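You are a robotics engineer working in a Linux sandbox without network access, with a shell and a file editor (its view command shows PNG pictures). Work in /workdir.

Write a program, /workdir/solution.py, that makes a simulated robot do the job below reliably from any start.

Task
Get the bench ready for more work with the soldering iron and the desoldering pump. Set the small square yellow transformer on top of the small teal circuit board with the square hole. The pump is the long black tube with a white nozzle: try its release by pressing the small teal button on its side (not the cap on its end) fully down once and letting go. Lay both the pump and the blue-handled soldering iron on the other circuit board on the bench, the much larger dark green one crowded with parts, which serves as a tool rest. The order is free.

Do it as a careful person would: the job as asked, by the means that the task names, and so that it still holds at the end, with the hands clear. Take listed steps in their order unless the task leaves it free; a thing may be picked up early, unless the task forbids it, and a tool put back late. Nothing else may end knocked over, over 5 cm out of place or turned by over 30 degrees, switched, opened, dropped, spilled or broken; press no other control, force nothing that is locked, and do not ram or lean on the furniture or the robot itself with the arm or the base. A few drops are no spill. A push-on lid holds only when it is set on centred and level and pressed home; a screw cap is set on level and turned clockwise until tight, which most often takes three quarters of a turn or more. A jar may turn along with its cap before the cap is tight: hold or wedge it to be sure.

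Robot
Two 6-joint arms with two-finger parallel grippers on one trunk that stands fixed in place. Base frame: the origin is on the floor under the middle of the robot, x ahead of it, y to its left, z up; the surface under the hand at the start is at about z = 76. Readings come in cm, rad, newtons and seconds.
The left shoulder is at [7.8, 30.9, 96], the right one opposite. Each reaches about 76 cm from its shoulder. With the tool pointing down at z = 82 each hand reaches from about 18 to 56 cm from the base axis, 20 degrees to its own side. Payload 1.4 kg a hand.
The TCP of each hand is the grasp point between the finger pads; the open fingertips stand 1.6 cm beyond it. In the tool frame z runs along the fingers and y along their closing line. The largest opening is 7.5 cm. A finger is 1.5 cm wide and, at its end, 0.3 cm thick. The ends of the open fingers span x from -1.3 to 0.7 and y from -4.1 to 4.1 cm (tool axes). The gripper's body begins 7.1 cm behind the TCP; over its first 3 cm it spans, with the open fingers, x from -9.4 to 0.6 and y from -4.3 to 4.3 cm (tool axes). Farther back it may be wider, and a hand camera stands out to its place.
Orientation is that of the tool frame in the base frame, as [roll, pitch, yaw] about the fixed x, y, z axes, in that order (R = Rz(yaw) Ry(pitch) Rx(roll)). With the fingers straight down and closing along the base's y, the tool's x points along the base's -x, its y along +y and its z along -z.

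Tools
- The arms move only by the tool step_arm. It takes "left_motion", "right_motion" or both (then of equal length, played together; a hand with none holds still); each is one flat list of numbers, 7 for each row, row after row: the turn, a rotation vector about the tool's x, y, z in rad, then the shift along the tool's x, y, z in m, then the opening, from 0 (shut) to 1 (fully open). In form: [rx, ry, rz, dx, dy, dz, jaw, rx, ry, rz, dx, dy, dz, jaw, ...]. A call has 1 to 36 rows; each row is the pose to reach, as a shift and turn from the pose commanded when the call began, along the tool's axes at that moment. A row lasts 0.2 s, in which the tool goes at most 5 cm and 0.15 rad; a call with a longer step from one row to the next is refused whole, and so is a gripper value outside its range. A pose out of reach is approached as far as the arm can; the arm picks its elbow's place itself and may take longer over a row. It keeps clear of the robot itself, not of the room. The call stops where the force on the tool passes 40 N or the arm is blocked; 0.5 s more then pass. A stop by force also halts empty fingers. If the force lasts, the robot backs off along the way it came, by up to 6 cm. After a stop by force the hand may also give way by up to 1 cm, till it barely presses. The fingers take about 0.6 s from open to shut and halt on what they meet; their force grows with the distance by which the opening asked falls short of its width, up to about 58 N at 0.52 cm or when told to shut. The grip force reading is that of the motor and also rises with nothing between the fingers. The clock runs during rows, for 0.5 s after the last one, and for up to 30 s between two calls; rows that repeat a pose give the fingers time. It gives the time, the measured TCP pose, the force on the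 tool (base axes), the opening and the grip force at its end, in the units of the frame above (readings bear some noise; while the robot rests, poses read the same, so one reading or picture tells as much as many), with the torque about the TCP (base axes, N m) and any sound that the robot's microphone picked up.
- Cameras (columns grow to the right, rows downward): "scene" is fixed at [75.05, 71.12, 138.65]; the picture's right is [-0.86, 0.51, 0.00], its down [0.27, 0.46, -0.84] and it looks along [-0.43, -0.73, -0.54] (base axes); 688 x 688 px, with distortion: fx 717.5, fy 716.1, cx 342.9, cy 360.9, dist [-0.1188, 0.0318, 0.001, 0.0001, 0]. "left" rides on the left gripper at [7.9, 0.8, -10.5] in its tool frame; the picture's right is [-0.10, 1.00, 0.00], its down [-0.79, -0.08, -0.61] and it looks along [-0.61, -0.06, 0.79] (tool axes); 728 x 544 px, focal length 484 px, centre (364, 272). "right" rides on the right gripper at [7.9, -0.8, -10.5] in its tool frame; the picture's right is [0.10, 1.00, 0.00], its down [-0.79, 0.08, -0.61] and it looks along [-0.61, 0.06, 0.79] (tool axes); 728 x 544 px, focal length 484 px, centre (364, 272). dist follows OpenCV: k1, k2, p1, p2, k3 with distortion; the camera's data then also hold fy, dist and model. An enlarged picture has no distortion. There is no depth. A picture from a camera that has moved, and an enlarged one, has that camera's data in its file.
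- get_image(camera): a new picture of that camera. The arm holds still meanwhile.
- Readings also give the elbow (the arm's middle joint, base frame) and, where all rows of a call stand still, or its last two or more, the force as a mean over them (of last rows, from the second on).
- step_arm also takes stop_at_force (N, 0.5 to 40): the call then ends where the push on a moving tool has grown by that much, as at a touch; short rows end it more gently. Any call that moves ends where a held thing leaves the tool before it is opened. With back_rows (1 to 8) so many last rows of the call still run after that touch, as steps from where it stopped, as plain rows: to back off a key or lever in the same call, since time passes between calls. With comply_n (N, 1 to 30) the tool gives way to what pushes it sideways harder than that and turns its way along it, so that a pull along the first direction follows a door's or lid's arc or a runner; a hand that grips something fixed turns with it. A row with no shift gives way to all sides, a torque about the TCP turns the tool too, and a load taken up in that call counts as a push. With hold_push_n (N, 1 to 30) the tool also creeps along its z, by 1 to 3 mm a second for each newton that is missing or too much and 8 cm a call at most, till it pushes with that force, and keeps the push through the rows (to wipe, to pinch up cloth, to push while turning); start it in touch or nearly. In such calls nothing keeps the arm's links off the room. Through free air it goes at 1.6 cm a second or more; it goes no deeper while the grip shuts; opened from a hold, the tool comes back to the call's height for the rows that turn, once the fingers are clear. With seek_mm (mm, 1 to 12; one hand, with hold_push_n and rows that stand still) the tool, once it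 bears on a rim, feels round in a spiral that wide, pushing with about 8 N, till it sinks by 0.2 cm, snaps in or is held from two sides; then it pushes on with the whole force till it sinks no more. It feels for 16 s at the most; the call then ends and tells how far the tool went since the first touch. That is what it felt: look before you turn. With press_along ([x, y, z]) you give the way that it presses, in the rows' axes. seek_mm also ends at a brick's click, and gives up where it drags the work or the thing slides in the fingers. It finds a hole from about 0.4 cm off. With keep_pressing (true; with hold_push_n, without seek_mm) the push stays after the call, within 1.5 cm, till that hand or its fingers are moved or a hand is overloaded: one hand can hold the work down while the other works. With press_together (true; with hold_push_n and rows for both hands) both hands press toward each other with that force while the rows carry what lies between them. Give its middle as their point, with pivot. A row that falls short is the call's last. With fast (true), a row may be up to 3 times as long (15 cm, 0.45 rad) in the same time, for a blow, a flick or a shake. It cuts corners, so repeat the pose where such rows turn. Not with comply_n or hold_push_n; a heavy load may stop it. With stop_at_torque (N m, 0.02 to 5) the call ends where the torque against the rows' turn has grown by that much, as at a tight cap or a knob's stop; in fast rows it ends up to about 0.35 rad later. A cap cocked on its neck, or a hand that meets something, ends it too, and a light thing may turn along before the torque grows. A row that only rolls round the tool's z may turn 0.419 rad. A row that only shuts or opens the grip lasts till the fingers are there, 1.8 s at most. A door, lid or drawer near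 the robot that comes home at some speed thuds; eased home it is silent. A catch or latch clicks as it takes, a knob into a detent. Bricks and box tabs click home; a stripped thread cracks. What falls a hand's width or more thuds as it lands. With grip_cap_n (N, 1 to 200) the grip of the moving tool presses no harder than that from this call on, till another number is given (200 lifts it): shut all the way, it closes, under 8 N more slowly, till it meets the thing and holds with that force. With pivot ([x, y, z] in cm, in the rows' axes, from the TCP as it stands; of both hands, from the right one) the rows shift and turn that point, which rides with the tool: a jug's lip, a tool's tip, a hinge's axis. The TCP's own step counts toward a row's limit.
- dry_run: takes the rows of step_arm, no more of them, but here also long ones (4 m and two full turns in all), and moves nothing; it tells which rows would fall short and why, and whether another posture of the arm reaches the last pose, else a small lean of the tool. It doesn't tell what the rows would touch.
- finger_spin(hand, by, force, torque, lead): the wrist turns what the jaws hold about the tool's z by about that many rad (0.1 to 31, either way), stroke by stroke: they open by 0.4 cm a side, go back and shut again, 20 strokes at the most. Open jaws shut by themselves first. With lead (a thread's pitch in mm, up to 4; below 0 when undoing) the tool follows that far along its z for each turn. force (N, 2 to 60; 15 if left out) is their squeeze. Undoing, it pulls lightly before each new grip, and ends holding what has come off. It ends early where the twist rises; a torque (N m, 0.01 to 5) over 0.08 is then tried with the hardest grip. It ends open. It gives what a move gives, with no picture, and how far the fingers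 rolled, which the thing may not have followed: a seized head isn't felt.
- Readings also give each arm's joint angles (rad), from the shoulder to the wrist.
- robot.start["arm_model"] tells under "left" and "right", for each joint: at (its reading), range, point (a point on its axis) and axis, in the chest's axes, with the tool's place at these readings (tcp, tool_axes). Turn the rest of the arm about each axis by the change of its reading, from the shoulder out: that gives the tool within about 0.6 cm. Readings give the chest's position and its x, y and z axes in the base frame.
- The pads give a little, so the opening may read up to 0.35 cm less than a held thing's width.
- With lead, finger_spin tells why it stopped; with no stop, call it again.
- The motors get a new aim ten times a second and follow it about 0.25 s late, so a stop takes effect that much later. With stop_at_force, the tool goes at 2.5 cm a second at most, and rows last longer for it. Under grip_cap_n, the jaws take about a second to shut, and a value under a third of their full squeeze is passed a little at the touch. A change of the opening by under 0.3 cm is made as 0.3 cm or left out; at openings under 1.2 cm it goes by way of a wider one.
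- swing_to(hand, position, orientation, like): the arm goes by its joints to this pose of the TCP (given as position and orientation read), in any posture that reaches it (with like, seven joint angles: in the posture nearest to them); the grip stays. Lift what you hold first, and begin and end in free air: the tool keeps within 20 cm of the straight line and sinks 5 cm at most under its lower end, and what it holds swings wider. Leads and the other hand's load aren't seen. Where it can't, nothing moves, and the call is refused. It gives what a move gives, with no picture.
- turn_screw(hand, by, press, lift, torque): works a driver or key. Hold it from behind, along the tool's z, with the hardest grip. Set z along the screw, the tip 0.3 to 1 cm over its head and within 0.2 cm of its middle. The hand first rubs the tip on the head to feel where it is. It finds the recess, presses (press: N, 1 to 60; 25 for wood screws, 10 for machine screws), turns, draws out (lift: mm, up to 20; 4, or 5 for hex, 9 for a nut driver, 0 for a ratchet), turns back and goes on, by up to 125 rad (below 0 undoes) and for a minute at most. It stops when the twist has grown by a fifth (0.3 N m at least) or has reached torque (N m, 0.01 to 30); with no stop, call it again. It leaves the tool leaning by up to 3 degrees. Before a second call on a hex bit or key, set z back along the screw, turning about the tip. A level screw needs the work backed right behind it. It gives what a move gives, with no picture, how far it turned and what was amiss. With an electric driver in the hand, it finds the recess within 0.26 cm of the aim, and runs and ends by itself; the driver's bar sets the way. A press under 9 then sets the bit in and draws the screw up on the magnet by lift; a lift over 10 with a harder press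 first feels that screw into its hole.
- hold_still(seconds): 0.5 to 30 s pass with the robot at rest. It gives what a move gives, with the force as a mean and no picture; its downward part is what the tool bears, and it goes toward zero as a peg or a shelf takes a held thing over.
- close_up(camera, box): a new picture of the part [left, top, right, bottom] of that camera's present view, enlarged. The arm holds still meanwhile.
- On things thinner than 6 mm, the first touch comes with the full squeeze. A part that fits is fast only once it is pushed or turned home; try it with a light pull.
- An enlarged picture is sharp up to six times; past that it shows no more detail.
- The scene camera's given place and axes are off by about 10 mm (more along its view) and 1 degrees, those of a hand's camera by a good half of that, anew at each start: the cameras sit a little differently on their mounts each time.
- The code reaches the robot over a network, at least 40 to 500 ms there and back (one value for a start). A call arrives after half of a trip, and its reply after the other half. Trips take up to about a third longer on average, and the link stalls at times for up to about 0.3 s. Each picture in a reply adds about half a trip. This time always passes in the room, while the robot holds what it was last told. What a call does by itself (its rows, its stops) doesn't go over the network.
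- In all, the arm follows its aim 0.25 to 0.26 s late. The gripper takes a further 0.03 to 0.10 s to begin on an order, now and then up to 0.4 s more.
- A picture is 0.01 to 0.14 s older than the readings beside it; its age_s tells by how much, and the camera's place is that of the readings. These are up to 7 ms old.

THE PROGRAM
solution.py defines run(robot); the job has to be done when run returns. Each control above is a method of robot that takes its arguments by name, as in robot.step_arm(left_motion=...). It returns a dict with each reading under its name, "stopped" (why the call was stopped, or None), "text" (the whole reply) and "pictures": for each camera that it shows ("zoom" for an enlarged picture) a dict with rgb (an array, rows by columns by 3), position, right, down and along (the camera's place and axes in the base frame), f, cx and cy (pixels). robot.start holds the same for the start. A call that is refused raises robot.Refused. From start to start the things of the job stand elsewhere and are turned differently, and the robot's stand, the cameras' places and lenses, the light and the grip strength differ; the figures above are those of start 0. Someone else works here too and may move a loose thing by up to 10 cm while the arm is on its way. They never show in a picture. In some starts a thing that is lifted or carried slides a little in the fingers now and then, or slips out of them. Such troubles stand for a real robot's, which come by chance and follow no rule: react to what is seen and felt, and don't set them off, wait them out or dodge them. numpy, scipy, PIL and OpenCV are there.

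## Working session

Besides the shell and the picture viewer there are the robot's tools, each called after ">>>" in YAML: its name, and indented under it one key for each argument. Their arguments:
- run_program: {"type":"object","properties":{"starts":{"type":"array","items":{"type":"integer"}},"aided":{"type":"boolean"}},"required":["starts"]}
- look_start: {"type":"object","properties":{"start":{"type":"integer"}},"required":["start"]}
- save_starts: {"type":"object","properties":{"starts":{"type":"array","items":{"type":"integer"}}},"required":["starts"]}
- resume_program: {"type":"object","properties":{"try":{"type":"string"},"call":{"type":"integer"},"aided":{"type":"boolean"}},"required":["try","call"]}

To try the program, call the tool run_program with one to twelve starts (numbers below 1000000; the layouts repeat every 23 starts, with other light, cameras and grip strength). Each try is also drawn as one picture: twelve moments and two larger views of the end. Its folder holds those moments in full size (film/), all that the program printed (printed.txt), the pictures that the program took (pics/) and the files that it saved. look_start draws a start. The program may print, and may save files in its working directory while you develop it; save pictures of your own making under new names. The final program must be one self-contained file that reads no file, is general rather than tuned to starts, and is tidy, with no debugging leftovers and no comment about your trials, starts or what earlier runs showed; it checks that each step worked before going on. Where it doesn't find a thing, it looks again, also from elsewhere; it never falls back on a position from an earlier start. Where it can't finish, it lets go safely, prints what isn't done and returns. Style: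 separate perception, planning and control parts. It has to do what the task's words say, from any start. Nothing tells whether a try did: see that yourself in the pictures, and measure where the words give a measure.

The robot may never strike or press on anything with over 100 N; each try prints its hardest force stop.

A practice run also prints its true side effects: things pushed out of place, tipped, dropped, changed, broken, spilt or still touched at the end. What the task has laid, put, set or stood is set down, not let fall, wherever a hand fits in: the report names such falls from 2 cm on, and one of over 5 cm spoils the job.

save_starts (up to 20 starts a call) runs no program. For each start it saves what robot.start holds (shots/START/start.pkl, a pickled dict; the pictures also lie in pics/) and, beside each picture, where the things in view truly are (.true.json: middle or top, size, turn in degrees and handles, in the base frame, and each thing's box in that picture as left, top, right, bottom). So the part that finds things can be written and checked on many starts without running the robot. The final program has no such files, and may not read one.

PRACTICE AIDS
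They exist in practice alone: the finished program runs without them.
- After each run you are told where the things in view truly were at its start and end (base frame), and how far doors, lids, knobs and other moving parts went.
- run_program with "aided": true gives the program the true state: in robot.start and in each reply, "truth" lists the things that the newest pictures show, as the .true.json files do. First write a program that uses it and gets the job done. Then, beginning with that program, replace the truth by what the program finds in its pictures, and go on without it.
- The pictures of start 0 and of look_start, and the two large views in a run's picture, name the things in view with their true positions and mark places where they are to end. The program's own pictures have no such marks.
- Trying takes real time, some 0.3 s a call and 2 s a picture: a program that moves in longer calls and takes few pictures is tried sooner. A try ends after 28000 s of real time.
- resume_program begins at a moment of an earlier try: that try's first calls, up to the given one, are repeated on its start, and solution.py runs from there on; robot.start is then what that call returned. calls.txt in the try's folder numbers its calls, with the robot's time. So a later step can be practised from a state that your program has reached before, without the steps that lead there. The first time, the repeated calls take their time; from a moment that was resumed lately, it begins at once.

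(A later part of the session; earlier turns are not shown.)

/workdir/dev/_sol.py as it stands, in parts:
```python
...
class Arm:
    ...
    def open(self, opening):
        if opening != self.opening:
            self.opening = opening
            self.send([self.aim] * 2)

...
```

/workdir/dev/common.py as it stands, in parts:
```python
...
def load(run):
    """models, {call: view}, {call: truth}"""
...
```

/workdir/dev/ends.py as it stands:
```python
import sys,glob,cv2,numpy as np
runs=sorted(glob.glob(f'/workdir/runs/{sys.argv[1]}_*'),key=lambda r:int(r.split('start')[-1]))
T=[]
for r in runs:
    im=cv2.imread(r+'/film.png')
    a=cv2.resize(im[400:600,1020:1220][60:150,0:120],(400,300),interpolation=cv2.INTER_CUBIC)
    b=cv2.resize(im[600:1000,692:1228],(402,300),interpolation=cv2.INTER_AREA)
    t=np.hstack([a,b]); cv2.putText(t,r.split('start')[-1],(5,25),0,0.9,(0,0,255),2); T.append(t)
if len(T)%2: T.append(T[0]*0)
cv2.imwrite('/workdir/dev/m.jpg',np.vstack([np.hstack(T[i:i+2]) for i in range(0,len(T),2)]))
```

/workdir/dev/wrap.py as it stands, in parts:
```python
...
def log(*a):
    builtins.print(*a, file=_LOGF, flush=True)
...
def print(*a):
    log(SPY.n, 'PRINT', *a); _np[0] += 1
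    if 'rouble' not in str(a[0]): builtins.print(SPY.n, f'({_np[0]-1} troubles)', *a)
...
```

>>> run_program:
  starts: [1200,1223,1246,1269,1292,1315]
  aided: true

```text
start 1200: the program ran to its end; ended at 626 s after 346 calls; force stops 0; side effects: none; picture: runs/028_start1200/film.png
truly, at the start (base frame, cm): small transformer middle [44.9, 11.6, 76.6], turned 78.0 degrees; power circuit board middle [36.8, -2.7, 76.9], turned -163.0 degrees; pump release button middle [52.7, 15.1, 78.1], slid to -0.0 (shut 0.0, open 0.2); desoldering pump middle [53.3, 12.2, 77.1], turned -90.0 degrees; wide green scrap board middle [43.1, -25.2, 76.8], turned 46.0 degrees; soldering iron middle [65.5, -7.7, 77.1], turned 173.0 degrees; pump plunger middle [53.3, 19.9, 77.1], slid to -0.0 (shut 0.0, open 4.0); iron temperature wheel middle [71.5, -8.6, 77.6], turned to 25.0 degrees (shut -125.0, open 125.0)
truly, at the end (base frame, cm): small transformer middle [34.7, -3.7, 78.2], turned -162.0 degrees; power circuit board middle [36.8, -2.7, 76.9], turned -163.0 degrees; pump release button middle [49.0, -21.2, 77.3], slid to -0.0 (shut 0.0, open 0.2); desoldering pump middle [47.9, -24.1, 78.0], turned -121.0 degrees; wide green scrap board middle [49.5, -26.1, 76.8], turned 46.0 degrees; soldering iron middle [51.3, -28.5, 78.1], turned -135.0 degrees; pump plunger middle [51.9, -17.5, 78.7], slid to -0.0 (shut 0.0, open 4.0); iron temperature wheel middle [55.6, -24.3, 78.2], turned to 25.0 degrees (shut -125.0, open 125.0)
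truly, parts that move: pump release button slides from 0 (shut) to 2 (open) mm: -0 at the start, -0 to 2 on the way, -0 at the end; pump plunger slides from 0 (shut) to 40 (open) mm: -0 at the start, -0 to -0 on the way, -0 at the end; iron temperature wheel turns from -125 (shut) to 125 (open) degrees: 25 at the start, 25 to 25 on the way, 25 at the end; nipper handle turns from 0 (shut) to 30 (open) degrees: 29.8 at the start, 29.8 to 29.8 on the way, 29.8 at the end; bench outlet switch turns from -12 (shut) to 12 (open) degrees: -12 at the start, -12 to -12 on the way, -12 at the end
75 (0 troubles) HOP [ 78. -21.]
345 (1 troubles) The job is done.
346 (2 troubles) MOVED wide green scrap board:6.5/0

start 1223: the program ran to its end; ended at 716 s after 341 calls; force stops 0; side effects: none; picture: runs/028_start1223/film.png
truly, at the start (base frame, cm): small transformer middle [44.9, 11.6, 76.6], turned 78.0 degrees; power circuit board middle [36.8, -2.7, 76.9], turned -163.0 degrees; pump release button middle [52.7, 15.1, 78.1], slid to -0.0 (shut 0.0, open 0.2); desoldering pump middle [53.3, 12.2, 77.1], turned -90.0 degrees; wide green scrap board middle [43.1, -25.2, 76.8], turned 46.0 degrees; soldering iron middle [65.5, -7.7, 77.1], turned 173.0 degrees; pump plunger middle [53.3, 19.9, 77.1], slid to -0.0 (shut 0.0, open 4.0); large screwdriver middle [81.0, 28.5, 77.1], turned -15.0 degrees
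truly, at the end (base frame, cm): small transformer middle [35.1, -3.9, 78.2], turned -162.0 degrees; power circuit board middle [36.8, -2.7, 76.9], turned -163.0 degrees; pump release button middle [42.2, -20.1, 78.8], slid to -0.0 (shut 0.0, open 0.2); desoldering pump middle [41.6, -23.0, 78.0], turned -121.0 degrees; wide green scrap board middle [43.2, -25.1, 76.8], turned 46.0 degrees; soldering iron middle [45.2, -27.5, 78.1], turned -134.0 degrees; iron temperature wheel middle [49.5, -23.2, 78.2], turned to 25.0 degrees (shut -125.0, open 125.0); pump plunger middle [45.6, -16.5, 78.7], slid to -0.0 (shut 0.0, open 4.0)
truly, parts that move: pump release button slides from 0 (shut) to 2 (open) mm: -0 at the start, -0 to 2 on the way, -0 at the end; pump plunger slides from 0 (shut) to 40 (open) mm: -0 at the start, -0 to -0 on the way, -0 at the end; iron temperature wheel turns from -125 (shut) to 125 (open) degrees: 25 at the start, 25 to 25 on the way, 25 at the end; nipper handle turns from 0 (shut) to 30 (open) degrees: 29.8 at the start, 29.8 to 29.8 on the way, 29.8 at the end; bench outlet switch turns from -12 (shut) to 12 (open) degrees: -12 at the start, -12 to -12 on the way, -12 at the end
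70 (0 troubles) HOP [ 79. -21.]
340 (1 troubles) The job is done.
341 (2 troubles) MOVED

start 1246: the program ran to its end; ended at 651 s after 343 calls; force stops 0; side effects: none; picture: runs/028_start1246/film.png
truly, at the start (base frame, cm): small transformer middle [44.9, 11.6, 76.6], turned 78.0 degrees; power circuit board middle [36.8, -2.7, 76.9], turned -163.0 degrees; pump release button middle [52.7, 15.1, 78.1], slid to -0.0 (shut 0.0, open 0.2); desoldering pump middle [53.3, 12.2, 77.1], turned -90.0 degrees; wide green scrap board middle [43.1, -25.2, 76.8], turned 46.0 degrees; soldering iron middle [65.5, -7.7, 77.1], turned 173.0 degrees; pump plunger middle [53.3, 19.9, 77.1], slid to -0.0 (shut 0.0, open 4.0)
truly, at the end (base frame, cm): small transformer middle [34.9, -3.8, 78.2], turned -162.0 degrees; power circuit board middle [36.8, -2.7, 76.9], turned -163.0 degrees; desoldering pump middle [40.9, -23.8, 78.1], turned -128.0 degrees; wide green scrap board middle [43.1, -25.1, 76.8], turned 46.0 degrees; soldering iron middle [44.7, -27.5, 78.1], turned -136.0 degrees; pump plunger middle [45.7, -17.7, 78.8], slid to -0.0 (shut 0.0, open 4.0); iron temperature wheel middle [49.2, -23.5, 78.2], turned to 25.0 degrees (shut -125.0, open 125.0)
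truly, parts that move: pump release button slides from 0 (shut) to 2 (open) mm: -0 at the start, -0 to 2 on the way, -0 at the end; pump plunger slides from 0 (shut) to 40 (open) mm: -0 at the start, -0 to -0 on the way, -0 at the end; iron temperature wheel turns from -125 (shut) to 125 (open) degrees: 25 at the start, 25 to 25 on the way, 25 at the end; nipper handle turns from 0 (shut) to 30 (open) degrees: 29.8 at the start, 29.8 to 29.8 on the way, 29.8 at the end; bench outlet switch turns from -12 (shut) to 12 (open) degrees: -12 at the start, -12 to -12 on the way, -12 at the end
70 (0 troubles) HOP [ 79. -21.]
342 (1 troubles) The job is done.
343 (2 troubles) MOVED

start 1269: the program ran to its end; ended at 603 s after 338 calls; force stops 0; side effects: none; picture: runs/028_start1269/film.png
truly, at the start (base frame, cm): small transformer middle [44.9, 11.6, 76.6], turned 78.0 degrees; power circuit board middle [36.8, -2.7, 76.9], turned -163.0 degrees; pump release button middle [52.7, 15.1, 78.1], slid to -0.0 (shut 0.0, open 0.2); desoldering pump middle [53.3, 12.2, 77.1], turned -90.0 degrees; wide green scrap board middle [43.1, -25.2, 76.8], turned 46.0 degrees; soldering iron middle [65.5, -7.7, 77.1], turned 173.0 degrees; pump plunger middle [53.3, 19.9, 77.1], slid to -0.0 (shut 0.0, open 4.0); iron temperature wheel middle [71.5, -8.6, 77.6], turned to 25.0 degrees (shut -125.0, open 125.0); white solvent dish middle [69.0, -34.0, 77.7], turned -90.0 degrees; large screwdriver middle [81.0, 28.5, 77.1], turned -15.0 degrees
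truly, at the end (base frame, cm): small transformer middle [35.3, -4.2, 78.2], turned -161.0 degrees; power circuit board middle [36.8, -2.7, 76.9], turned -163.0 degrees; desoldering pump middle [41.9, -22.8, 78.1], turned -128.0 degrees; wide green scrap board middle [43.4, -24.9, 76.8], turned 46.0 degrees; soldering iron middle [45.7, -27.1, 78.1], turned -135.0 degrees; pump plunger middle [46.6, -16.7, 79.0], slid to -0.0 (shut 0.0, open 4.0); iron temperature wheel middle [49.9, -22.8, 78.2], turned to 25.0 degrees (shut -125.0, open 125.0)
truly, parts that move: pump release button slides from 0 (shut) to 2 (open) mm: -0 at the start, -0 to 2 on the way, -0 at the end; pump plunger slides from 0 (shut) to 40 (open) mm: -0 at the start, -0 to -0 on the way, -0 at the end; iron temperature wheel turns from -125 (shut) to 125 (open) degrees: 25 at the start, 25 to 25 on the way, 25 at the end; nipper handle turns from 0 (shut) to 30 (open) degrees: 29.8 at the start, 29.8 to 29.8 on the way, 29.8 at the end; bench outlet switch turns from -12 (shut) to 12 (open) degrees: -12 at the start, -12 to -12 on the way, -12 at the end
71 (0 troubles) HOP [ 79. -21.]
337 (1 troubles) The job is done.
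338 (2 troubles) MOVED wide green scrap board:0.4/0

start 1292: the program ran to its end; ended at 669 s after 384 calls; force stops 0; side effects: none; picture: runs/028_start1292/film.png
truly, at the start (base frame, cm): small transformer middle [44.9, 11.6, 76.6], turned 78.0 degrees; power circuit board middle [36.8, -2.7, 76.9], turned -163.0 degrees; pump release button middle [52.7, 15.1, 78.1], slid to -0.0 (shut 0.0, open 0.2); desoldering pump middle [53.3, 12.2, 77.1], turned -90.0 degrees; wide green scrap board middle [43.1, -25.2, 76.8], turned 46.0 degrees; soldering iron middle [65.5, -7.7, 77.1], turned 173.0 degrees; pump plunger middle [53.3, 19.9, 77.1], slid to -0.0 (shut 0.0, open 4.0)
truly, at the end (base frame, cm): small transformer middle [35.2, -3.8, 78.2], turned -161.0 degrees; power circuit board middle [36.8, -2.7, 76.9], turned -163.0 degrees; pump release button middle [40.2, -19.3, 79.1], slid to -0.0 (shut 0.0, open 0.2); desoldering pump middle [38.4, -21.6, 78.0], turned -121.0 degrees; wide green scrap board middle [43.3, -25.0, 76.8], turned 46.0 degrees; soldering iron middle [45.2, -27.4, 78.1], turned -135.0 degrees; pump plunger middle [42.3, -14.9, 78.0], slid to -0.0 (shut 0.0, open 4.0); iron temperature wheel middle [49.6, -23.2, 78.2], turned to 25.0 degrees (shut -125.0, open 125.0)
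truly, parts that move: pump release button slides from 0 (shut) to 2 (open) mm: -0 at the start, -0 to 2 on the way, -0 at the end; pump plunger slides from 0 (shut) to 40 (open) mm: -0 at the start, -0 to -0 on the way, -0 at the end; iron temperature wheel turns from -125 (shut) to 125 (open) degrees: 25 at the start, 25 to 25 on the way, 25 at the end; nipper handle turns from 0 (shut) to 30 (open) degrees: 29.8 at the start, 29.8 to 29.8 on the way, 29.8 at the end; bench outlet switch turns from -12 (shut) to 12 (open) degrees: -12 at the start, -12 to -12 on the way, -12 at the end; tweezer leaf turns from 0 (shut) to 3 (open) degrees: 3.2 at the start, 3.2 to 3.2 on the way, 3.2 at the end
69 (0 troubles) HOP [ 79. -21.]
383 (1 troubles) The job is done.
384 (2 troubles) MOVED wide green scrap board:0.3/0

start 1315: the program ran to its end; ended at 587 s after 352 calls; force stops 0; side effects: none; picture: runs/028_start1315/film.png
truly, at the start (base frame, cm): small transformer middle [44.9, 11.6, 76.6], turned 78.0 degrees; power circuit board middle [36.8, -2.7, 76.9], turned -163.0 degrees; pump release button middle [52.7, 15.1, 78.1], slid to -0.0 (shut 0.0, open 0.2); desoldering pump middle [53.3, 12.2, 77.1], turned -90.0 degrees; wide green scrap board middle [43.1, -25.2, 76.8], turned 46.0 degrees; soldering iron middle [65.5, -7.7, 77.1], turned 173.0 degrees; pump plunger middle [53.3, 19.9, 77.1], slid to -0.0 (shut 0.0, open 4.0); large screwdriver middle [81.0, 28.5, 77.1], turned -15.0 degrees; iron temperature wheel middle [71.5, -8.6, 77.6], turned to 25.0 degrees (shut -125.0, open 125.0)
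truly, at the end (base frame, cm): small transformer middle [35.2, -4.0, 78.2], turned -162.0 degrees; power circuit board middle [36.8, -2.7, 76.9], turned -163.0 degrees; desoldering pump middle [41.7, -23.3, 78.1], turned -129.0 degrees; wide green scrap board middle [43.4, -24.8, 76.8], turned 46.0 degrees; soldering iron middle [45.4, -27.2, 78.1], turned -134.0 degrees; pump plunger middle [46.5, -17.3, 78.9], slid to -0.0 (shut 0.0, open 4.0); iron temperature wheel middle [49.7, -22.9, 78.2], turned to 25.0 degrees (shut -125.0, open 125.0)
truly, parts that move: pump release button slides from 0 (shut) to 2 (open) mm: -0 at the start, -0 to 2 on the way, -0 at the end; pump plunger slides from 0 (shut) to 40 (open) mm: -0 at the start, -0 to -0 on the way, -0 at the end; iron temperature wheel turns from -125 (shut) to 125 (open) degrees: 25 at the start, 25 to 25 on the way, 25 at the end; nipper handle turns from 0 (shut) to 30 (open) degrees: 29.8 at the start, 29.8 to 29.8 on the way, 29.8 at the end; bench outlet switch turns from -12 (shut) to 12 (open) degrees: -12 at the start, -12 to -12 on the way, -12 at the end
72 (0 troubles) HOP [ 79. -21.]
351 (1 troubles) The job is done.
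352 (2 troubles) MOVED wide green scrap board:0.5/0
```

```bash
cd /workdir/dev && cat > t.py <<'EOF'
import pickle,glob
for r in sorted(glob.glob('/workdir/runs/028_*')):
    D=pickle.load(open(r+'/log.pkl','rb'))
    for k in ('steel parts dish','wide green scrap board'):
        last=None;o=[]
        for c in D['calls']:
            t=c['truth'].get(k)
            if t and (t['centre'],t['yaw'])!=last: last=(t['centre'],t['yaw']); o.append(f"{c['n']}:{t['centre'][:2]}{t['yaw']}")
        print(r[-4:],k[:5],*o)
    print('   box first/last', next(c['truth']['steel parts dish'].get('box') for c in D['calls'] if 'steel parts dish' in c['truth']), D['calls'][-1]['truth']['steel parts dish'].get('box'))
EOF
./py t.py; sed -n 1,14p ../runs/028_start1200/log.txt | cut -c1-150; ./py ends.py 028; rm -rf ../runs/*/pics
```

```text
1200 steel 26:[77.0, -23.0]-90.0
1200 wide  3:[43.1, -25.2]46.0 32:[49.4, -26.2]46.0 89:[49.5, -26.1]46.0
   box first/last None None
1223 steel 26:[77.0, -23.0]-90.0
1223 wide  3:[43.1, -25.2]46.0 83:[43.1, -25.1]46.0 223:[43.2, -25.1]46.0
   box first/last None None
1246 steel 26:[77.0, -23.0]-90.0
1246 wide  3:[43.1, -25.2]46.0 83:[43.2, -25.2]46.0 84:[43.2, -25.1]46.0 226:[43.1, -25.1]46.0
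   box first/last None None
1269 steel 24:[77.0, -23.0]-90.0
1269 wide  3:[43.1, -25.2]46.0 84:[43.2, -25.1]46.0 85:[43.3, -25.0]46.0 86:[43.4, -25.0]46.0 223:[43.4, -24.9]46.0
   box first/last None None
1292 steel 24:[77.0, -23.0]-90.0
1292 wide  3:[43.1, -25.2]46.0 82:[43.2, -25.1]46.0 83:[43.2, -25.0]46.0 84:[43.3, -24.9]46.0 271:[43.3, -25.0]46.0
   box first/last None None
1315 steel 24:[77.0, -23.0]-90.0
1315 wide  3:[43.1, -25.2]46.0 85:[43.2, -25.1]46.0 86:[43.2, -25.0]46.0 87:[43.3, -24.9]46.0 235:[43.4, -24.9]46.0 236:[43.4, -24.8]46.0
   box first/last None None
   [1] swing_to 1.3 None
   [2] swing_to 2.2 None
   [3] t5 r rows11 jaw7.5  [ 25.95 -34.17  95.98] F [ 5.7 -1.   2.1] w 7.5 0.1   
   [ miss [-0.03 -0.16 -0.  ] lead [-0.06 -0.51  0.32  0.34 -0.28 -0.06]
   [4] t9 l rows16 jaw7.5  [29.7  11.7  94.86] F [-4.7  4.  -2.8] w 7.5 0.1   
   [ miss [-0.31 -0.29 -0.14] lead [-0.13  0.51 -0.75  0.52  0.42  0.33]
   [5] picture left
   [6] t11 l rows6 jaw7.5  [38.02  4.94 89.97] F [-4.8  4.5 -1. ] w 7.5 0.0   
   [ miss [ 0.01 -0.07  0.01] lead [ 0.06  0.68 -0.54 -0.03  0.17 -0.41]
   [7] picture left
   [8] t13 l rows7 jaw7.5  [49.89 12.17 86.93] F [ 0.3 -1.3  1.6] w 7.5 0.2   
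   [ miss [-0.09  0.19 -0.05] lead [-0.03  0.69  0.07 -0.34 -0.24  0.03]
   [9] picture left
   [10] t17 l rows14 jaw7.5  [37.71 14.14 86.78] F [ 3.1 -1.3 -0.3] w 7.5 0.1   
```

View /workdir/dev/m.jpg

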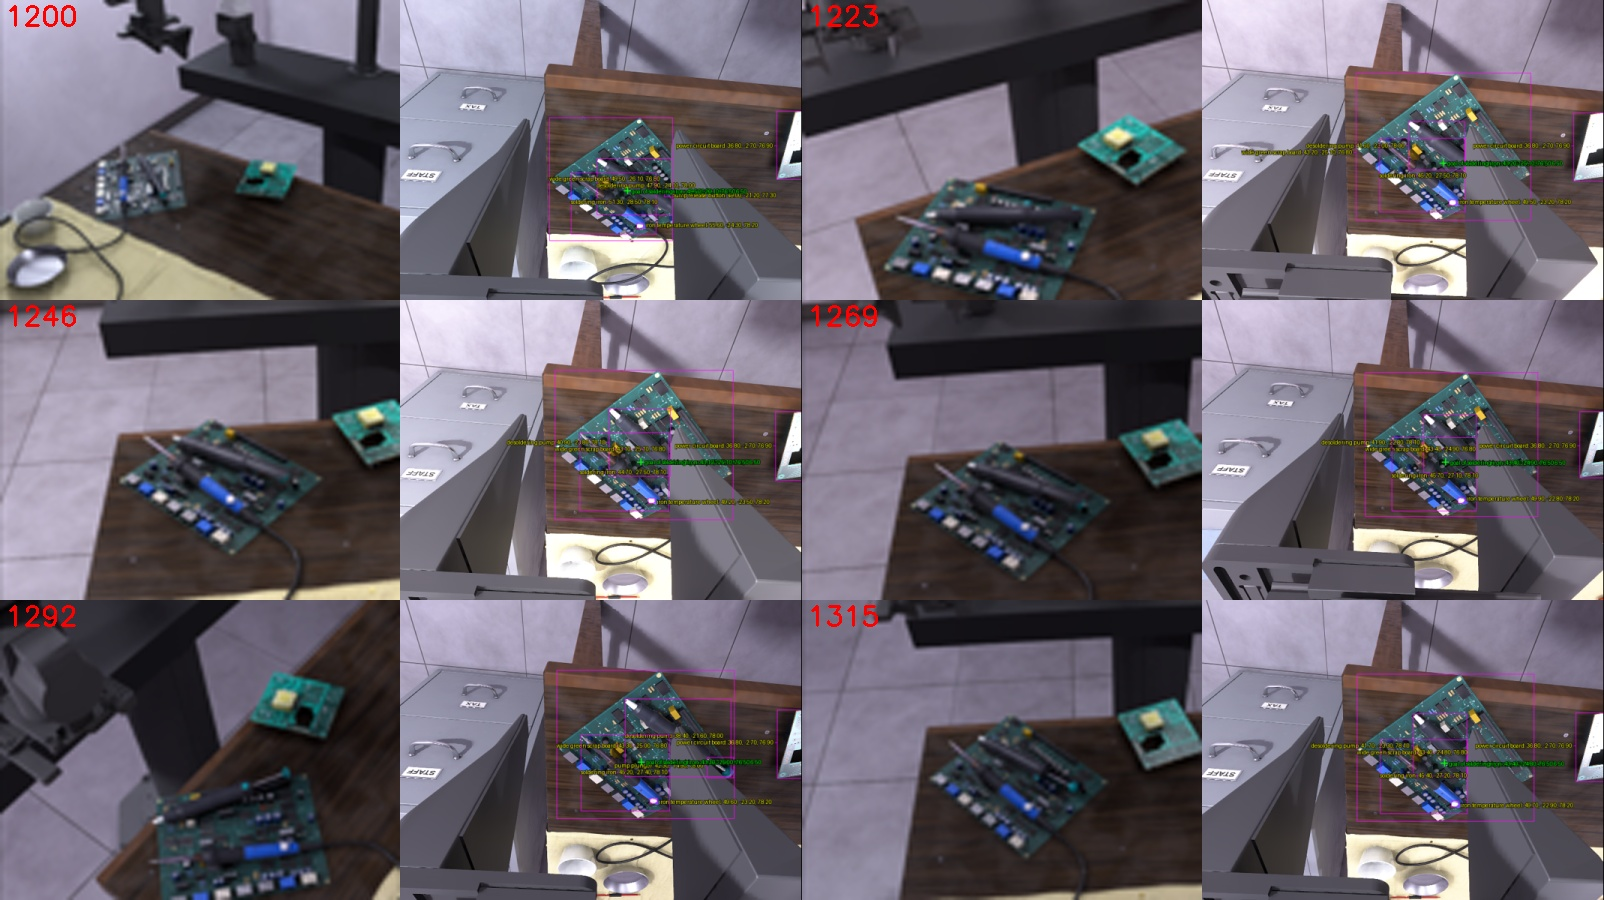

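```bash
cd /workdir && cat src/[0-9]*.py > solution.py && python dev/lint.py; cp solution.py dev/final_v3.py; wc -l solution.py; grep -n "open(\|pickle\|truth\|import os" solution.py | grep -v "arm.open\|def open\|self.open"; cat src/50_control.py
```

```text
long lines [] trailing [] lines 1785
unused ['_', '__init__', 'run']
[]
1785 solution.py
# ----------------------------------------------------------------------------------------------
# Control
# ----------------------------------------------------------------------------------------------

class Arm:
    """Moves one hand to true poses and tells what it feels and sees."""

    MOST_ROWS = 36
    LONGEST_ROW = np.array([4.5, 0.135])
    # Friction stops each joint this far short of its aim.
    LAG = np.array([0.22, 0.55, 0.37, 0.30, 0.38, 0.32]) * DEG
    BEARING_PUSH = 0.7
    LEG_STEPS = 3
    MOST_DRAG = 2.5

    def __init__(self, robot, readings, hand, arms):
        self.robot, self.readings, self.hand, self.arms = robot, readings, hand, arms
        self.model = ArmModel(robot.start, hand)
        self.aim, self.opening, self.load = self.angles, FULL_OPENING, None
        self.take_aim()

    @property
    def angles(self):
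        return np.array(self.readings[f"{self.hand}_joint angles"])[ArmModel.JOINTS]

    @property
    def pose(self):
        return self.model.true_pose(self.angles)

    @property
    def width(self):
        return self.readings[f"{self.hand}_width"]

    @property
    def force(self):
        return np.array(self.readings[f"{self.hand}_ft_force"])

    def look(self):
        picture = self.robot.get_image(camera=self.hand)["pictures"][self.hand]
        return Colours(View(picture, self.hand, self.model, self.angles, self.width))

    def take_aim(self):
        """Makes the pose that the arm reads its aim, since rows count from the aim and that is never told."""
        self.aim = self.angles
        position, orientation, like = (self.readings[f"{self.hand}_{key}"]
                                       for key in ("position", "orientation", "joint angles"))
        with suppress(self.robot.Refused):
            self.readings.update(
                self.robot.swing_to(hand=self.hand, position=position, orientation=orientation, like=like))

    def send(self, aims, **options):
        """Plays aims, given as joint readings, with the present opening."""
        way = [self.aim]
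        for aim in aims:
            length = separation(self.model.read_pose(way[-1]), self.model.read_pose(aim))
            way += list(np.linspace(way[-1], aim, int(max(length / self.LONGEST_ROW)) + 2)[1:])
        jaw = np.clip(self.opening / FULL_OPENING, 0, 1)
        for first in range(1, len(way), self.MOST_ROWS):
            part = way[first:first + self.MOST_ROWS]
            changes = [inverse(self.model.read_pose(self.aim)) @ self.model.read_pose(aim) for aim in part]
            rows = np.concatenate([np.r_[turn_vector(c[:3, :3]), c[:3, 3] / 100, jaw] for c in changes])
            reply = self.robot.step_arm(**{f"{self.hand}_motion": rows.tolist()}, **options)
            self.readings.update(reply)
            self.aim = part[-1]
            if reply["stopped"] or "out of reach" in reply["text"]:
                for arm in self.arms.values():
                    arm.take_aim()
                raise StepFailed(f"the {self.hand} arm stopped: {reply['stopped'] or 'out of reach'}")

    def way_through(self, poses, step):
        way = [self.angles]
        for pose in poses:
            way += self.model.way(way[-1], pose, step)
        return way

    def follow(self, way):
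        """Goes along a way of joint readings, with each joint aimed ahead by its lag."""
        aims = way[1:] + self.LAG * np.clip(np.diff(way, axis=0) / (0.05 * DEG), -1, 1)
        self.send([*aims, aims[-1]])

    def move(self, *poses, step=3.0):
        self.follow(self.way_through(poses, step))

    def carry(self, poses):
        """Takes a load through the poses leg by leg, and gives way if something holds it back."""
        way = self.way_through(poses, 1.6)
        for first in range(0, len(way) - 1, self.LEG_STEPS):
            gone = way[:first + self.LEG_STEPS + 1]
            self.follow(gone[first:])
            if separation(self.pose, self.model.true_pose(gone[-1]))[0] > self.MOST_DRAG:
                self.follow(gone[::-1][:2 * self.LEG_STEPS + 1])
                raise HeldBack(f"something holds the {self.hand} hand back")

    def settle(self, pose, tolerance):
        """Works off what is left between the hand and a pose close by, unless something is in the way."""
        for leniency in (1.0, 1.2, 1.5, 2.0):
            distance, angle = separation(self.pose, pose)
            if distance < leniency * tolerance and angle < leniency * 1.5 * DEG or self.force[2] > 6:
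                break
            goal = self.model.way(self.angles, pose, 3.0)[-1]
            miss, lead = goal - self.angles, self.aim - self.angles
            lead = np.where(lead * miss > 0, lead, 0.8 * self.LAG * np.clip(miss / (0.05 * DEG), -1, 1))
            self.send([goal + lead] * 2)
        if separation(self.pose, pose)[0] > 0.7:
            raise StepFailed(f"something keeps the {self.hand} hand from its place")

    def travel(self, pose):
        """Takes the empty hand to a pose in free air, drawing it up first if it is low."""
        self.move(plan_rise(self.model, self.pose), pose)

    def lower(self, most):
        """Goes down in small steps until something bears the hand. Tells whether anything did."""
        start = self.pose
        for depth in np.arange(0.4, most + self.BEARING_PUSH, 0.4):
            self.move(moved(start, -depth * UP))
            if self.pose[2, 3] > start[2, 3] - depth + self.BEARING_PUSH:
                self.send([self.angles])
                return True
        return False

    def open(self, opening):
        if opening != self.opening:
            self.opening = opening
            self.send([self.aim] * 2)

    def shut(self, force):
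        self.opening = 0.0
        self.send([self.aim] * 6, grip_cap_n=force)

    @property
    def holds(self):
        return self.opening == 0 and self.width > 0.9

    def back_off(self, distance, step):
        """Draws the hand back along its fingers, as far as the arm can."""
        poses = (backed(self.pose, share * distance) for share in (1, 0.7, 0.4))
        self.move(next((pose for pose in poses if self.model.reaches(pose, slack=0)), self.pose), step=step)

    def let_go(self, width=0.0):
        """Opens the fingers just enough, and draws them clear before opening farther."""
        width, self.load = max(width, self.width), None
        self.open(width + 0.9)
        self.back_off(1.2, step=0.4)
        self.open(width + 2.5)
        self.back_off(HOVER, step=1.0)
```

>>> run_program:
  starts: [123,124,125,126,127,128,129,130]

```text
start 123: the program ran to its end; ended at 598 s after 338 calls; force stops 0; side effects: none; picture: runs/029_start123/film.png
truly, at the start (base frame, cm): small transformer middle [42.7, 9.0, 76.6], turned 80.0 degrees; power circuit board middle [34.7, -2.2, 76.9], turned -81.0 degrees; pump release button middle [53.0, 14.2, 78.1], slid to -0.0 (shut 0.0, open 0.2); desoldering pump middle [53.4, 11.3, 77.1], turned -93.0 degrees; wide green scrap board middle [43.5, -21.8, 76.8], turned 89.0 degrees; soldering iron middle [58.9, -4.0, 77.1], turned 176.0 degrees; pump plunger middle [53.8, 19.0, 77.1], slid to -0.0 (shut 0.0, open 4.0); iron temperature wheel middle [64.9, -4.2, 77.6], turned to 25.0 degrees (shut -125.0, open 125.0); large screwdriver middle [76.0, 28.5, 77.1], turned -15.0 degrees; soldering iron cord middle [70.3, -8.4, 76.9]; white solvent dish middle [64.0, -34.0, 77.7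], turned -90.0 degrees
truly, at the end (base frame, cm): small transformer middle [35.2, -4.0, 78.2], turned 9.0 degrees; power circuit board middle [34.7, -2.2, 76.9], turned -81.0 degrees; pump release button middle [40.5, -19.0, 79.5], slid to -0.0 (shut 0.0, open 0.2); desoldering pump middle [41.1, -21.8, 78.1], turned -84.0 degrees; wide green scrap board middle [43.5, -21.7, 76.8], turned 89.0 degrees; soldering iron middle [45.9, -22.4, 78.2], turned -92.0 degrees; pump plunger middle [40.3, -14.1, 78.8], slid to -0.0 (shut 0.0, open 4.0); iron temperature wheel middle [46.0, -16.4, 78.6], turned to 25.0 degrees (shut -125.0, open 125.0); white solvent dish middle [64.0, -34.0, 77.7], turned -90.0 degrees; large screwdriver middle [76.0, 28.5, 77.1], turned -15.0 degrees
truly, parts that move: pump release button slides from 0 (shut) to 2 (open) mm: -0 at the start, -0 to 2 on the way, -0 at the end; pump plunger slides from 0 (shut) to 40 (open) mm: -0 at the start, -0 to -0 on the way, -0 at the end; iron temperature wheel turns from -125 (shut) to 125 (open) degrees: 25 at the start, 25 to 25 on the way, 25 at the end; nipper handle turns from 0 (shut) to 30 (open) degrees: 29.8 at the start, 29.8 to 29.8 on the way, 29.8 at the end; bench outlet switch turns from -12 (shut) to 12 (open) degrees: -12 at the start, -12 to -12 on the way, -12 at the end
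The job is done.

start 124: the program ran to its end; ended at 771 s after 456 calls; force stops 0; side effects: none; picture: runs/029_start124/film.png
truly, at the start (base frame, cm): small transformer middle [30.6, 20.5, 76.6], turned 168.0 degrees; power circuit board middle [33.5, 10.1, 76.9], turned 180.0 degrees; pump release button middle [47.1, 28.5, 78.1], slid to -0.0 (shut 0.0, open 0.2); desoldering pump middle [48.2, 25.7, 77.1], turned -80.0 degrees; wide green scrap board middle [37.5, -24.0, 76.8], turned 2.0 degrees; soldering iron middle [47.7, -4.6, 77.1], turned 143.0 degrees; pump plunger middle [46.8, 33.3, 77.1], slid to -0.0 (shut 0.0, open 4.0); iron temperature wheel middle [52.4, -8.4, 77.6], turned to 25.0 degrees (shut -125.0, open 125.0); large screwdriver middle [76.0, 33.5, 77.1], turned -15.0 degrees
truly, at the end (base frame, cm): small transformer middle [31.5, 9.7, 78.2], turned 90.0 degrees; power circuit board middle [33.5, 10.1, 76.9], turned 180.0 degrees; desoldering pump middle [37.0, -21.5, 78.1], turned -170.0 degrees; wide green scrap board middle [37.5, -24.0, 76.8], turned 2.0 degrees; soldering iron middle [37.8, -27.0, 78.1], turned -178.0 degrees; iron temperature wheel middle [43.9, -27.1, 78.1], turned to 25.0 degrees (shut -125.0, open 125.0); pump plunger middle [44.6, -20.2, 78.8], slid to -0.0 (shut 0.0, open 4.0); white solvent dish middle [64.0, -29.0, 77.7], turned -90.0 degrees; large screwdriver middle [76.0, 33.5, 77.1], turned -15.0 degrees
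truly, parts that move: pump release button slides from 0 (shut) to 2 (open) mm: -0 at the start, -0 to 2 on the way, -0 at the end; pump plunger slides from 0 (shut) to 40 (open) mm: -0 at the start, -0 to -0 on the way, -0 at the end; iron temperature wheel turns from -125 (shut) to 125 (open) degrees: 25 at the start, 25 to 25 on the way, 25 at the end; nipper handle turns from 0 (shut) to 30 (open) degrees: 29.8 at the start, 29.8 to 29.8 on the way, 29.8 at the end
The job is done.

start 125: the program ran to its end; ended at 635 s after 364 calls; force stops 0; side effects: none; picture: runs/029_start125/film.png
truly, at the start (base frame, cm): small transformer middle [40.3, 11.5, 76.6], turned 159.0 degrees; power circuit board middle [36.0, -6.3, 76.9], turned -99.0 degrees; pump release button middle [54.7, 11.8, 78.0], slid to -0.0 (shut 0.0, open 0.2); desoldering pump middle [54.9, 8.9, 77.1], turned -101.0 degrees; wide green scrap board middle [44.0, -35.3, 76.8], turned 56.0 degrees; soldering iron middle [57.3, -8.2, 77.1], turned 0.0 degrees; iron temperature wheel middle [51.3, -8.4, 77.7], turned to 25.0 degrees (shut -125.0, open 125.0); pump plunger middle [56.4, 16.4, 77.2], slid to -0.0 (shut 0.0, open 4.0); soldering iron cord middle [67.3, 6.1, 76.7]; white solvent dish middle [69.0, -39.0, 77.7], turned -90.0 degrees
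truly, at the end (base frame, cm): small transformer middle [36.1, -8.3, 78.2], turned 82.0 degrees; power circuit board middle [36.0, -6.3, 76.9], turned -99.0 degrees; pump release button middle [42.7, -32.6, 77.3], slid to -0.0 (shut 0.0, open 0.2); desoldering pump middle [41.8, -35.6, 77.4], turned -130.0 degrees; wide green scrap board middle [44.0, -35.1, 76.8], turned 56.0 degrees; soldering iron middle [46.7, -37.0, 77.8], turned 49.0 degrees; iron temperature wheel middle [43.0, -41.7, 78.9], turned to 25.0 degrees (shut -125.0, open 125.0); pump plunger middle [46.7, -29.7, 77.1], slid to -0.0 (shut 0.0, open 4.0); soldering iron cord middle [60.6, -20.9, 77.4]
truly, parts that move: pump release button slides from 0 (shut) to 2 (open) mm: -0 at the start, -0 to 2 on the way, -0 at the end; iron temperature wheel turns from -125 (shut) to 125 (open) degrees: 25 at the start, 25 to 25 on the way, 25 at the end; pump plunger slides from 0 (shut) to 40 (open) mm: -0 at the start, -0 to -0 on the way, -0 at the end; nipper handle turns from 0 (shut) to 30 (open) degrees: 29.8 at the start, 29.8 to 29.8 on the way, 29.8 at the end; tweezer leaf turns from 0 (shut) to 3 (open) degrees: 3.2 at the start, 3.2 to 3.2 on the way, 3.2 at the end; bench outlet switch turns from -12 (shut) to 12 (open) degrees: -12 at the start, -12 to -12 on the way, -12 at the end
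Trouble: the transformer is no longer where it was seen
The job is done.

start 126: the program ran to its end; ended at 588 s after 307 calls; force stops 0; side effects: none; picture: runs/029_start126/film.png
truly, at the start (base frame, cm): small transformer middle [29.5, 12.7, 76.6], turned 96.0 degrees; power circuit board middle [31.7, -0.9, 76.9], turned 14.0 degrees; pump release button middle [44.5, 14.8, 77.9], slid to -0.0 (shut 0.0, open 0.2); desoldering pump middle [46.6, 12.6, 77.1], turned -63.0 degrees; wide green scrap board middle [42.0, -26.5, 76.8], turned 69.0 degrees; soldering iron middle [52.4, -8.3, 77.1], turned 0.0 degrees; iron temperature wheel middle [46.3, -8.5, 77.7], turned to 25.0 degrees (shut -125.0, open 125.0); pump plunger middle [43.0, 19.5, 77.1], slid to -0.0 (shut 0.0, open 4.0); white solvent dish middle [64.0, -39.0, 77.7], turned -90.0 degrees; soldering iron cord middle [61.5, 5.6, 77.0]; steel parts dish middle [72.0, -28.0, 77.0], turned -90.0 degrees; large screwdriver middle [76.0, 23.5, 77.1], turned -15.0 degrees
truly, at the end (base frame, cm): small transformer middle [33.5, -1.1, 78.2], turned 95.0 degrees; power circuit board middle [31.4, -1.8, 76.9], turned 5.0 degrees; desoldering pump middle [39.7, -25.4, 78.0], turned 79.0 degrees; wide green scrap board middle [42.0, -26.5, 76.8], turned 69.0 degrees; soldering iron middle [44.7, -27.2, 78.0], turned 59.0 degrees; pump plunger middle [38.2, -32.9, 77.3], slid to -0.0 (shut 0.0, open 4.0); iron temperature wheel middle [41.8, -32.4, 79.4], turned to 25.0 degrees (shut -125.0, open 125.0); soldering iron cord middle [55.5, -14.4, 77.1]; white solvent dish middle [64.0, -39.0, 77.7], turned -90.0 degrees
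truly, parts that move: pump release button slides from 0 (shut) to 2 (open) mm: -0 at the start, -0 to 2 on the way, -0 at the end; iron temperature wheel turns from -125 (shut) to 125 (open) degrees: 25 at the start, 25 to 25 on the way, 25 at the end; pump plunger slides from 0 (shut) to 40 (open) mm: -0 at the start, -0 to -0 on the way, -0 at the end; nipper handle turns from 0 (shut) to 30 (open) degrees: 29.8 at the start, 29.8 to 29.8 on the way, 29.8 at the end; bench outlet switch turns from -12 (shut) to 12 (open) degrees: -12 at the start, -12 to -12 on the way, -12 at the end
Trouble: the transformer is no longer where it was seen
The job is done.

start 127: the program ran to its end; ended at 632 s after 382 calls; force stops 0; side effects: none; picture: runs/029_start127/film.png
truly, at the start (base frame, cm): small transformer middle [37.8, 18.9, 76.6], turned 24.0 degrees; power circuit board middle [39.3, 0.9, 76.9], turned -149.0 degrees; pump release button middle [52.7, 15.1, 78.1], slid to -0.0 (shut 0.0, open 0.2); desoldering pump middle [53.3, 12.2, 77.1], turned -90.0 degrees; wide green scrap board middle [46.0, -28.6, 76.8], turned -143.0 degrees; soldering iron middle [60.8, -6.1, 77.1], turned 168.0 degrees; pump plunger middle [53.3, 19.9, 77.1], slid to -0.0 (shut 0.0, open 4.0); iron temperature wheel middle [66.7, -7.6, 77.6], turned to 25.0 degrees (shut -125.0, open 125.0); large screwdriver middle [81.0, 28.5, 77.1], turned -15.0 degrees
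truly, at the end (base frame, cm): small transformer middle [38.0, -0.3, 78.2], turned -58.0 degrees; power circuit board middle [39.3, 0.9, 76.9], turned -149.0 degrees; pump release button middle [46.3, -24.3, 79.4], slid to -0.0 (shut 0.0, open 0.2); desoldering pump middle [44.2, -26.1, 78.0], turned -145.0 degrees; wide green scrap board middle [46.1, -28.6, 76.8], turned -143.0 degrees; soldering iron middle [46.9, -30.8, 78.2], turned -143.0 degrees; iron temperature wheel middle [51.9, -27.3, 78.2], turned to 25.0 degrees (shut -125.0, open 125.0); pump plunger middle [50.5, -21.7, 78.7], slid to -0.0 (shut 0.0, open 4.0)
truly, parts that move: pump release button slides from 0 (shut) to 2 (open) mm: -0 at the start, -0 to 2 on the way, -0 at the end; pump plunger slides from 0 (shut) to 40 (open) mm: -0 at the start, -0 to -0 on the way, -0 at the end; iron temperature wheel turns from -125 (shut) to 125 (open) degrees: 25 at the start, 25 to 25 on the way, 25 at the end; nipper handle turns from 0 (shut) to 30 (open) degrees: 29.8 at the start, 29.8 to 29.8 on the way, 29.8 at the end; bench outlet switch turns from -12 (shut) to 12 (open) degrees: -12 at the start, -12 to -12 on the way, -12 at the end
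Trouble: the left arm stopped: stopped in row 6 (left hand): the held thing left the tool; the commanded pose is now the measured one
Trouble: the left arm stopped: stopped in row 6 (left hand): the held thing left the tool; the commanded pose is now the measured one
The job is done.

start 128: the program ran to its end; ended at 644 s after 330 calls; force stops 0; side effects: none; picture: runs/029_start128/film.png
truly, at the start (base frame, cm): small transformer middle [34.9, 26.1, 76.6], turned 0.0 degrees; power circuit board middle [32.8, 4.6, 76.9], turned -163.0 degrees; pump release button middle [44.7, 19.1, 78.1], slid to -0.0 (shut 0.0, open 0.2); desoldering pump middle [44.7, 16.1, 77.1], turned -101.0 degrees; wide green scrap board middle [35.8, -17.3, 76.8], turned 108.0 degrees; soldering iron middle [56.4, -0.3, 77.1], turned 11.0 degrees; pump plunger middle [46.3, 23.7, 77.1], slid to -0.0 (shut 0.0, open 4.0); iron temperature wheel middle [50.6, -1.7, 77.7], turned to 25.0 degrees (shut -125.0, open 125.0); soldering iron cord middle [63.9, 8.7, 76.7]
truly, at the end (base frame, cm): small transformer middle [30.7, 3.6, 78.2], turned -72.0 degrees; power circuit board middle [32.8, 4.6, 76.9], turned -163.0 degrees; pump release button middle [31.7, -16.3, 77.4], slid to -0.0 (shut 0.0, open 0.2); desoldering pump middle [33.6, -18.7, 78.0], turned -66.0 degrees; wide green scrap board middle [35.8, -17.3, 76.8], turned 108.0 degrees; soldering iron middle [38.6, -16.4, 78.2], turned -71.0 degrees; pump plunger middle [30.6, -11.6, 78.8], slid to -0.0 (shut 0.0, open 4.0); iron temperature wheel middle [36.5, -10.7, 78.4], turned to 25.0 degrees (shut -125.0, open 125.0); white solvent dish middle [64.0, -29.0, 77.7], turned -90.0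 degrees
truly, parts that move: pump release button slides from 0 (shut) to 2 (open) mm: -0 at the start, -0 to 2 on the way, -0 at the end; pump plunger slides from 0 (shut) to 40 (open) mm: -0 at the start, -0 to -0 on the way, -0 at the end; iron temperature wheel turns from -125 (shut) to 125 (open) degrees: 25 at the start, 25 to 25 on the way, 25 at the end; nipper handle turns from 0 (shut) to 30 (open) degrees: 29.8 at the start, 29.8 to 29.8 on the way, 29.8 at the end; bench outlet switch turns from -12 (shut) to 12 (open) degrees: -12 at the start, -12 to -12 on the way, -12 at the end
The job is done.

start 129: the program ran to its end; ended at 550 s after 335 calls; force stops 0; side effects: none; picture: runs/029_start129/film.png
truly, at the start (base frame, cm): small transformer middle [25.1, 17.3, 76.6], turned -21.0 degrees; power circuit board middle [27.8, -8.3, 76.9], turned 92.0 degrees; desoldering pump middle [37.5, 9.8, 77.1], turned -83.0 degrees; wide green scrap board middle [34.2, -35.9, 76.8], turned 36.0 degrees; soldering iron middle [47.0, 0.1, 77.1], turned 92.0 degrees; iron temperature wheel middle [47.0, -5.9, 77.6], turned to 25.0 degrees (shut -125.0, open 125.0); pump plunger middle [36.6, 17.4, 77.1], slid to -0.0 (shut 0.0, open 4.0); soldering iron cord middle [62.8, -0.1, 76.7]; white solvent dish middle [59.0, -39.0, 77.7], turned -90.0 degrees
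truly, at the end (base frame, cm): small transformer middle [27.5, -6.0, 78.2], turned -89.0 degrees; power circuit board middle [27.8, -8.3, 76.9], turned 92.0 degrees; pump release button middle [35.8, -34.2, 79.1], slid to -0.0 (shut 0.0, open 0.2); desoldering pump middle [33.2, -35.4, 77.8], turned -148.0 degrees; wide green scrap board middle [34.2, -35.8, 76.8], turned 36.0 degrees; soldering iron middle [36.3, -37.6, 77.8], turned 43.0 degrees; iron temperature wheel middle [31.7, -41.5, 78.9], turned to 25.0 degrees (shut -125.0, open 125.0); pump plunger middle [39.7, -31.4, 78.2], slid to -0.0 (shut 0.0, open 4.0); soldering iron cord middle [54.6, -27.2, 77.3]; white solvent dish middle [59.0, -39.0, 77.7], turned -90.0 degrees; large screwdriver middle [71.0, 23.5, 77.1], turned -15.0 degrees
truly, parts that move: iron temperature wheel turns from -125 (shut) to 125 (open) degrees: 25 at the start, 25 to 25 on the way, 25 at the end; pump plunger slides from 0 (shut) to 40 (open) mm: -0 at the start, -0 to -0 on the way, -0 at the end; pump release button slides from 0 (shut) to 2 (open) mm: -0 at the start, -0 to 2 on the way, -0 at the end; nipper handle turns from 0 (shut) to 30 (open) degrees: 29.8 at the start, 29.8 to 29.8 on the way, 29.8 at the end; tweezer leaf turns from 0 (shut) to 3 (open) degrees: 3.2 at the start, 3.2 to 3.2 on the way, 3.2 at the end; bench outlet switch turns from -12 (shut) to 12 (open) degrees: -12 at the start, -12 to -12 on the way, -12 at the end
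The job is done.

start 130: the program ran to its end; ended at 529 s after 300 calls; force stops 0; side effects: none; picture: runs/029_start130/film.png
truly, at the start (base frame, cm): small transformer middle [38.1, 14.3, 76.6], turned 163.0 degrees; power circuit board middle [32.9, -5.9, 76.9], turned -60.0 degrees; pump release button middle [49.5, 14.3, 78.1], slid to -0.0 (shut 0.0, open 0.2); desoldering pump middle [49.3, 11.3, 77.1], turned -104.0 degrees; wide green scrap board middle [36.7, -29.1, 76.8], turned -91.0 degrees; soldering iron middle [54.8, -5.9, 77.1], turned 6.0 degrees; iron temperature wheel middle [48.8, -6.7, 77.7], turned to 25.0 degrees (shut -125.0, open 125.0); pump plunger middle [51.2, 18.8, 77.1], slid to -0.0 (shut 0.0, open 4.0); soldering iron cord middle [62.2, 3.0, 76.8]; white solvent dish middle [64.0, -34.0, 77.7], turned -90.0 degrees
truly, at the end (base frame, cm): small transformer middle [34.4, -7.4, 78.2], turned -149.0 degrees; power circuit board middle [32.9, -5.9, 76.9], turned -60.0 degrees; pump release button middle [32.9, -26.2, 77.7], slid to -0.0 (shut 0.0, open 0.2); desoldering pump middle [33.8, -29.2, 78.0], turned -93.0 degrees; wide green scrap board middle [37.0, -29.1, 76.8], turned -91.0 degrees; soldering iron middle [38.9, -28.8, 78.2], turned -90.0 degrees; pump plunger middle [34.2, -21.5, 78.7], slid to -0.0 (shut 0.0, open 4.0); iron temperature wheel middle [38.4, -22.8, 78.1], turned to 25.0 degrees (shut -125.0, open 125.0); white solvent dish middle [64.0, -34.0, 77.7], turned -90.0 degrees; large screwdriver middle [76.0, 28.5, 77.1], turned -15.0 degrees
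truly, parts that move: pump release button slides from 0 (shut) to 2 (open) mm: -0 at the start, -0 to 2 on the way, -0 at the end; iron temperature wheel turns from -125 (shut) to 125 (open) degrees: 25 at the start, 25 to 25 on the way, 25 at the end; pump plunger slides from 0 (shut) to 40 (open) mm: -0 at the start, -0 to -0 on the way, -0 at the end; nipper handle turns from 0 (shut) to 30 (open) degrees: 29.8 at the start, 29.8 to 29.8 on the way, 29.8 at the end; bench outlet switch turns from -12 (shut) to 12 (open) degrees: -12 at the start, -12 to -12 on the way, -12 at the end
The job is done.
```

```bash
cd /workdir/dev && cat ends.py && ./py ends.py 029; ls ../runs/029_start123/film ../runs/029_start123/pics | head -30
```

```text
import sys,glob,cv2,numpy as np
runs=sorted(glob.glob(f'/workdir/runs/{sys.argv[1]}_*'),key=lambda r:int(r.split('start')[-1]))
T=[]
for r in runs:
    im=cv2.imread(r+'/film.png')
    a=cv2.resize(im[400:600,1020:1220][60:150,0:120],(400,300),interpolation=cv2.INTER_CUBIC)
    b=cv2.resize(im[600:1000,692:1228],(402,300),interpolation=cv2.INTER_AREA)
    t=np.hstack([a,b]); cv2.putText(t,r.split('start')[-1],(5,25),0,0.9,(0,0,255),2); T.append(t)
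if len(T)%2: T.append(T[0]*0)
cv2.imwrite('/workdir/dev/m.jpg',np.vstack([np.hstack(T[i:i+2]) for i in range(0,len(T),2)]))
../runs/029_start123/film:
00_0s.png
01_29s.png
02_49s.png
03_104s.png
04_140s.png
05_177s.png
06_209s.png
07_263s.png
08_330s.png
09_410s.png
10_484s.png
11_598s.png

../runs/029_start123/pics:
000_left.json
000_left.png
000_right.json
000_right.png
000_scene.json
000_scene.png
006_left.json
006_left.png
008_left.json
008_left.png
010_left.json
010_left.png
013_left.json
013_left.png
015_left.json
```

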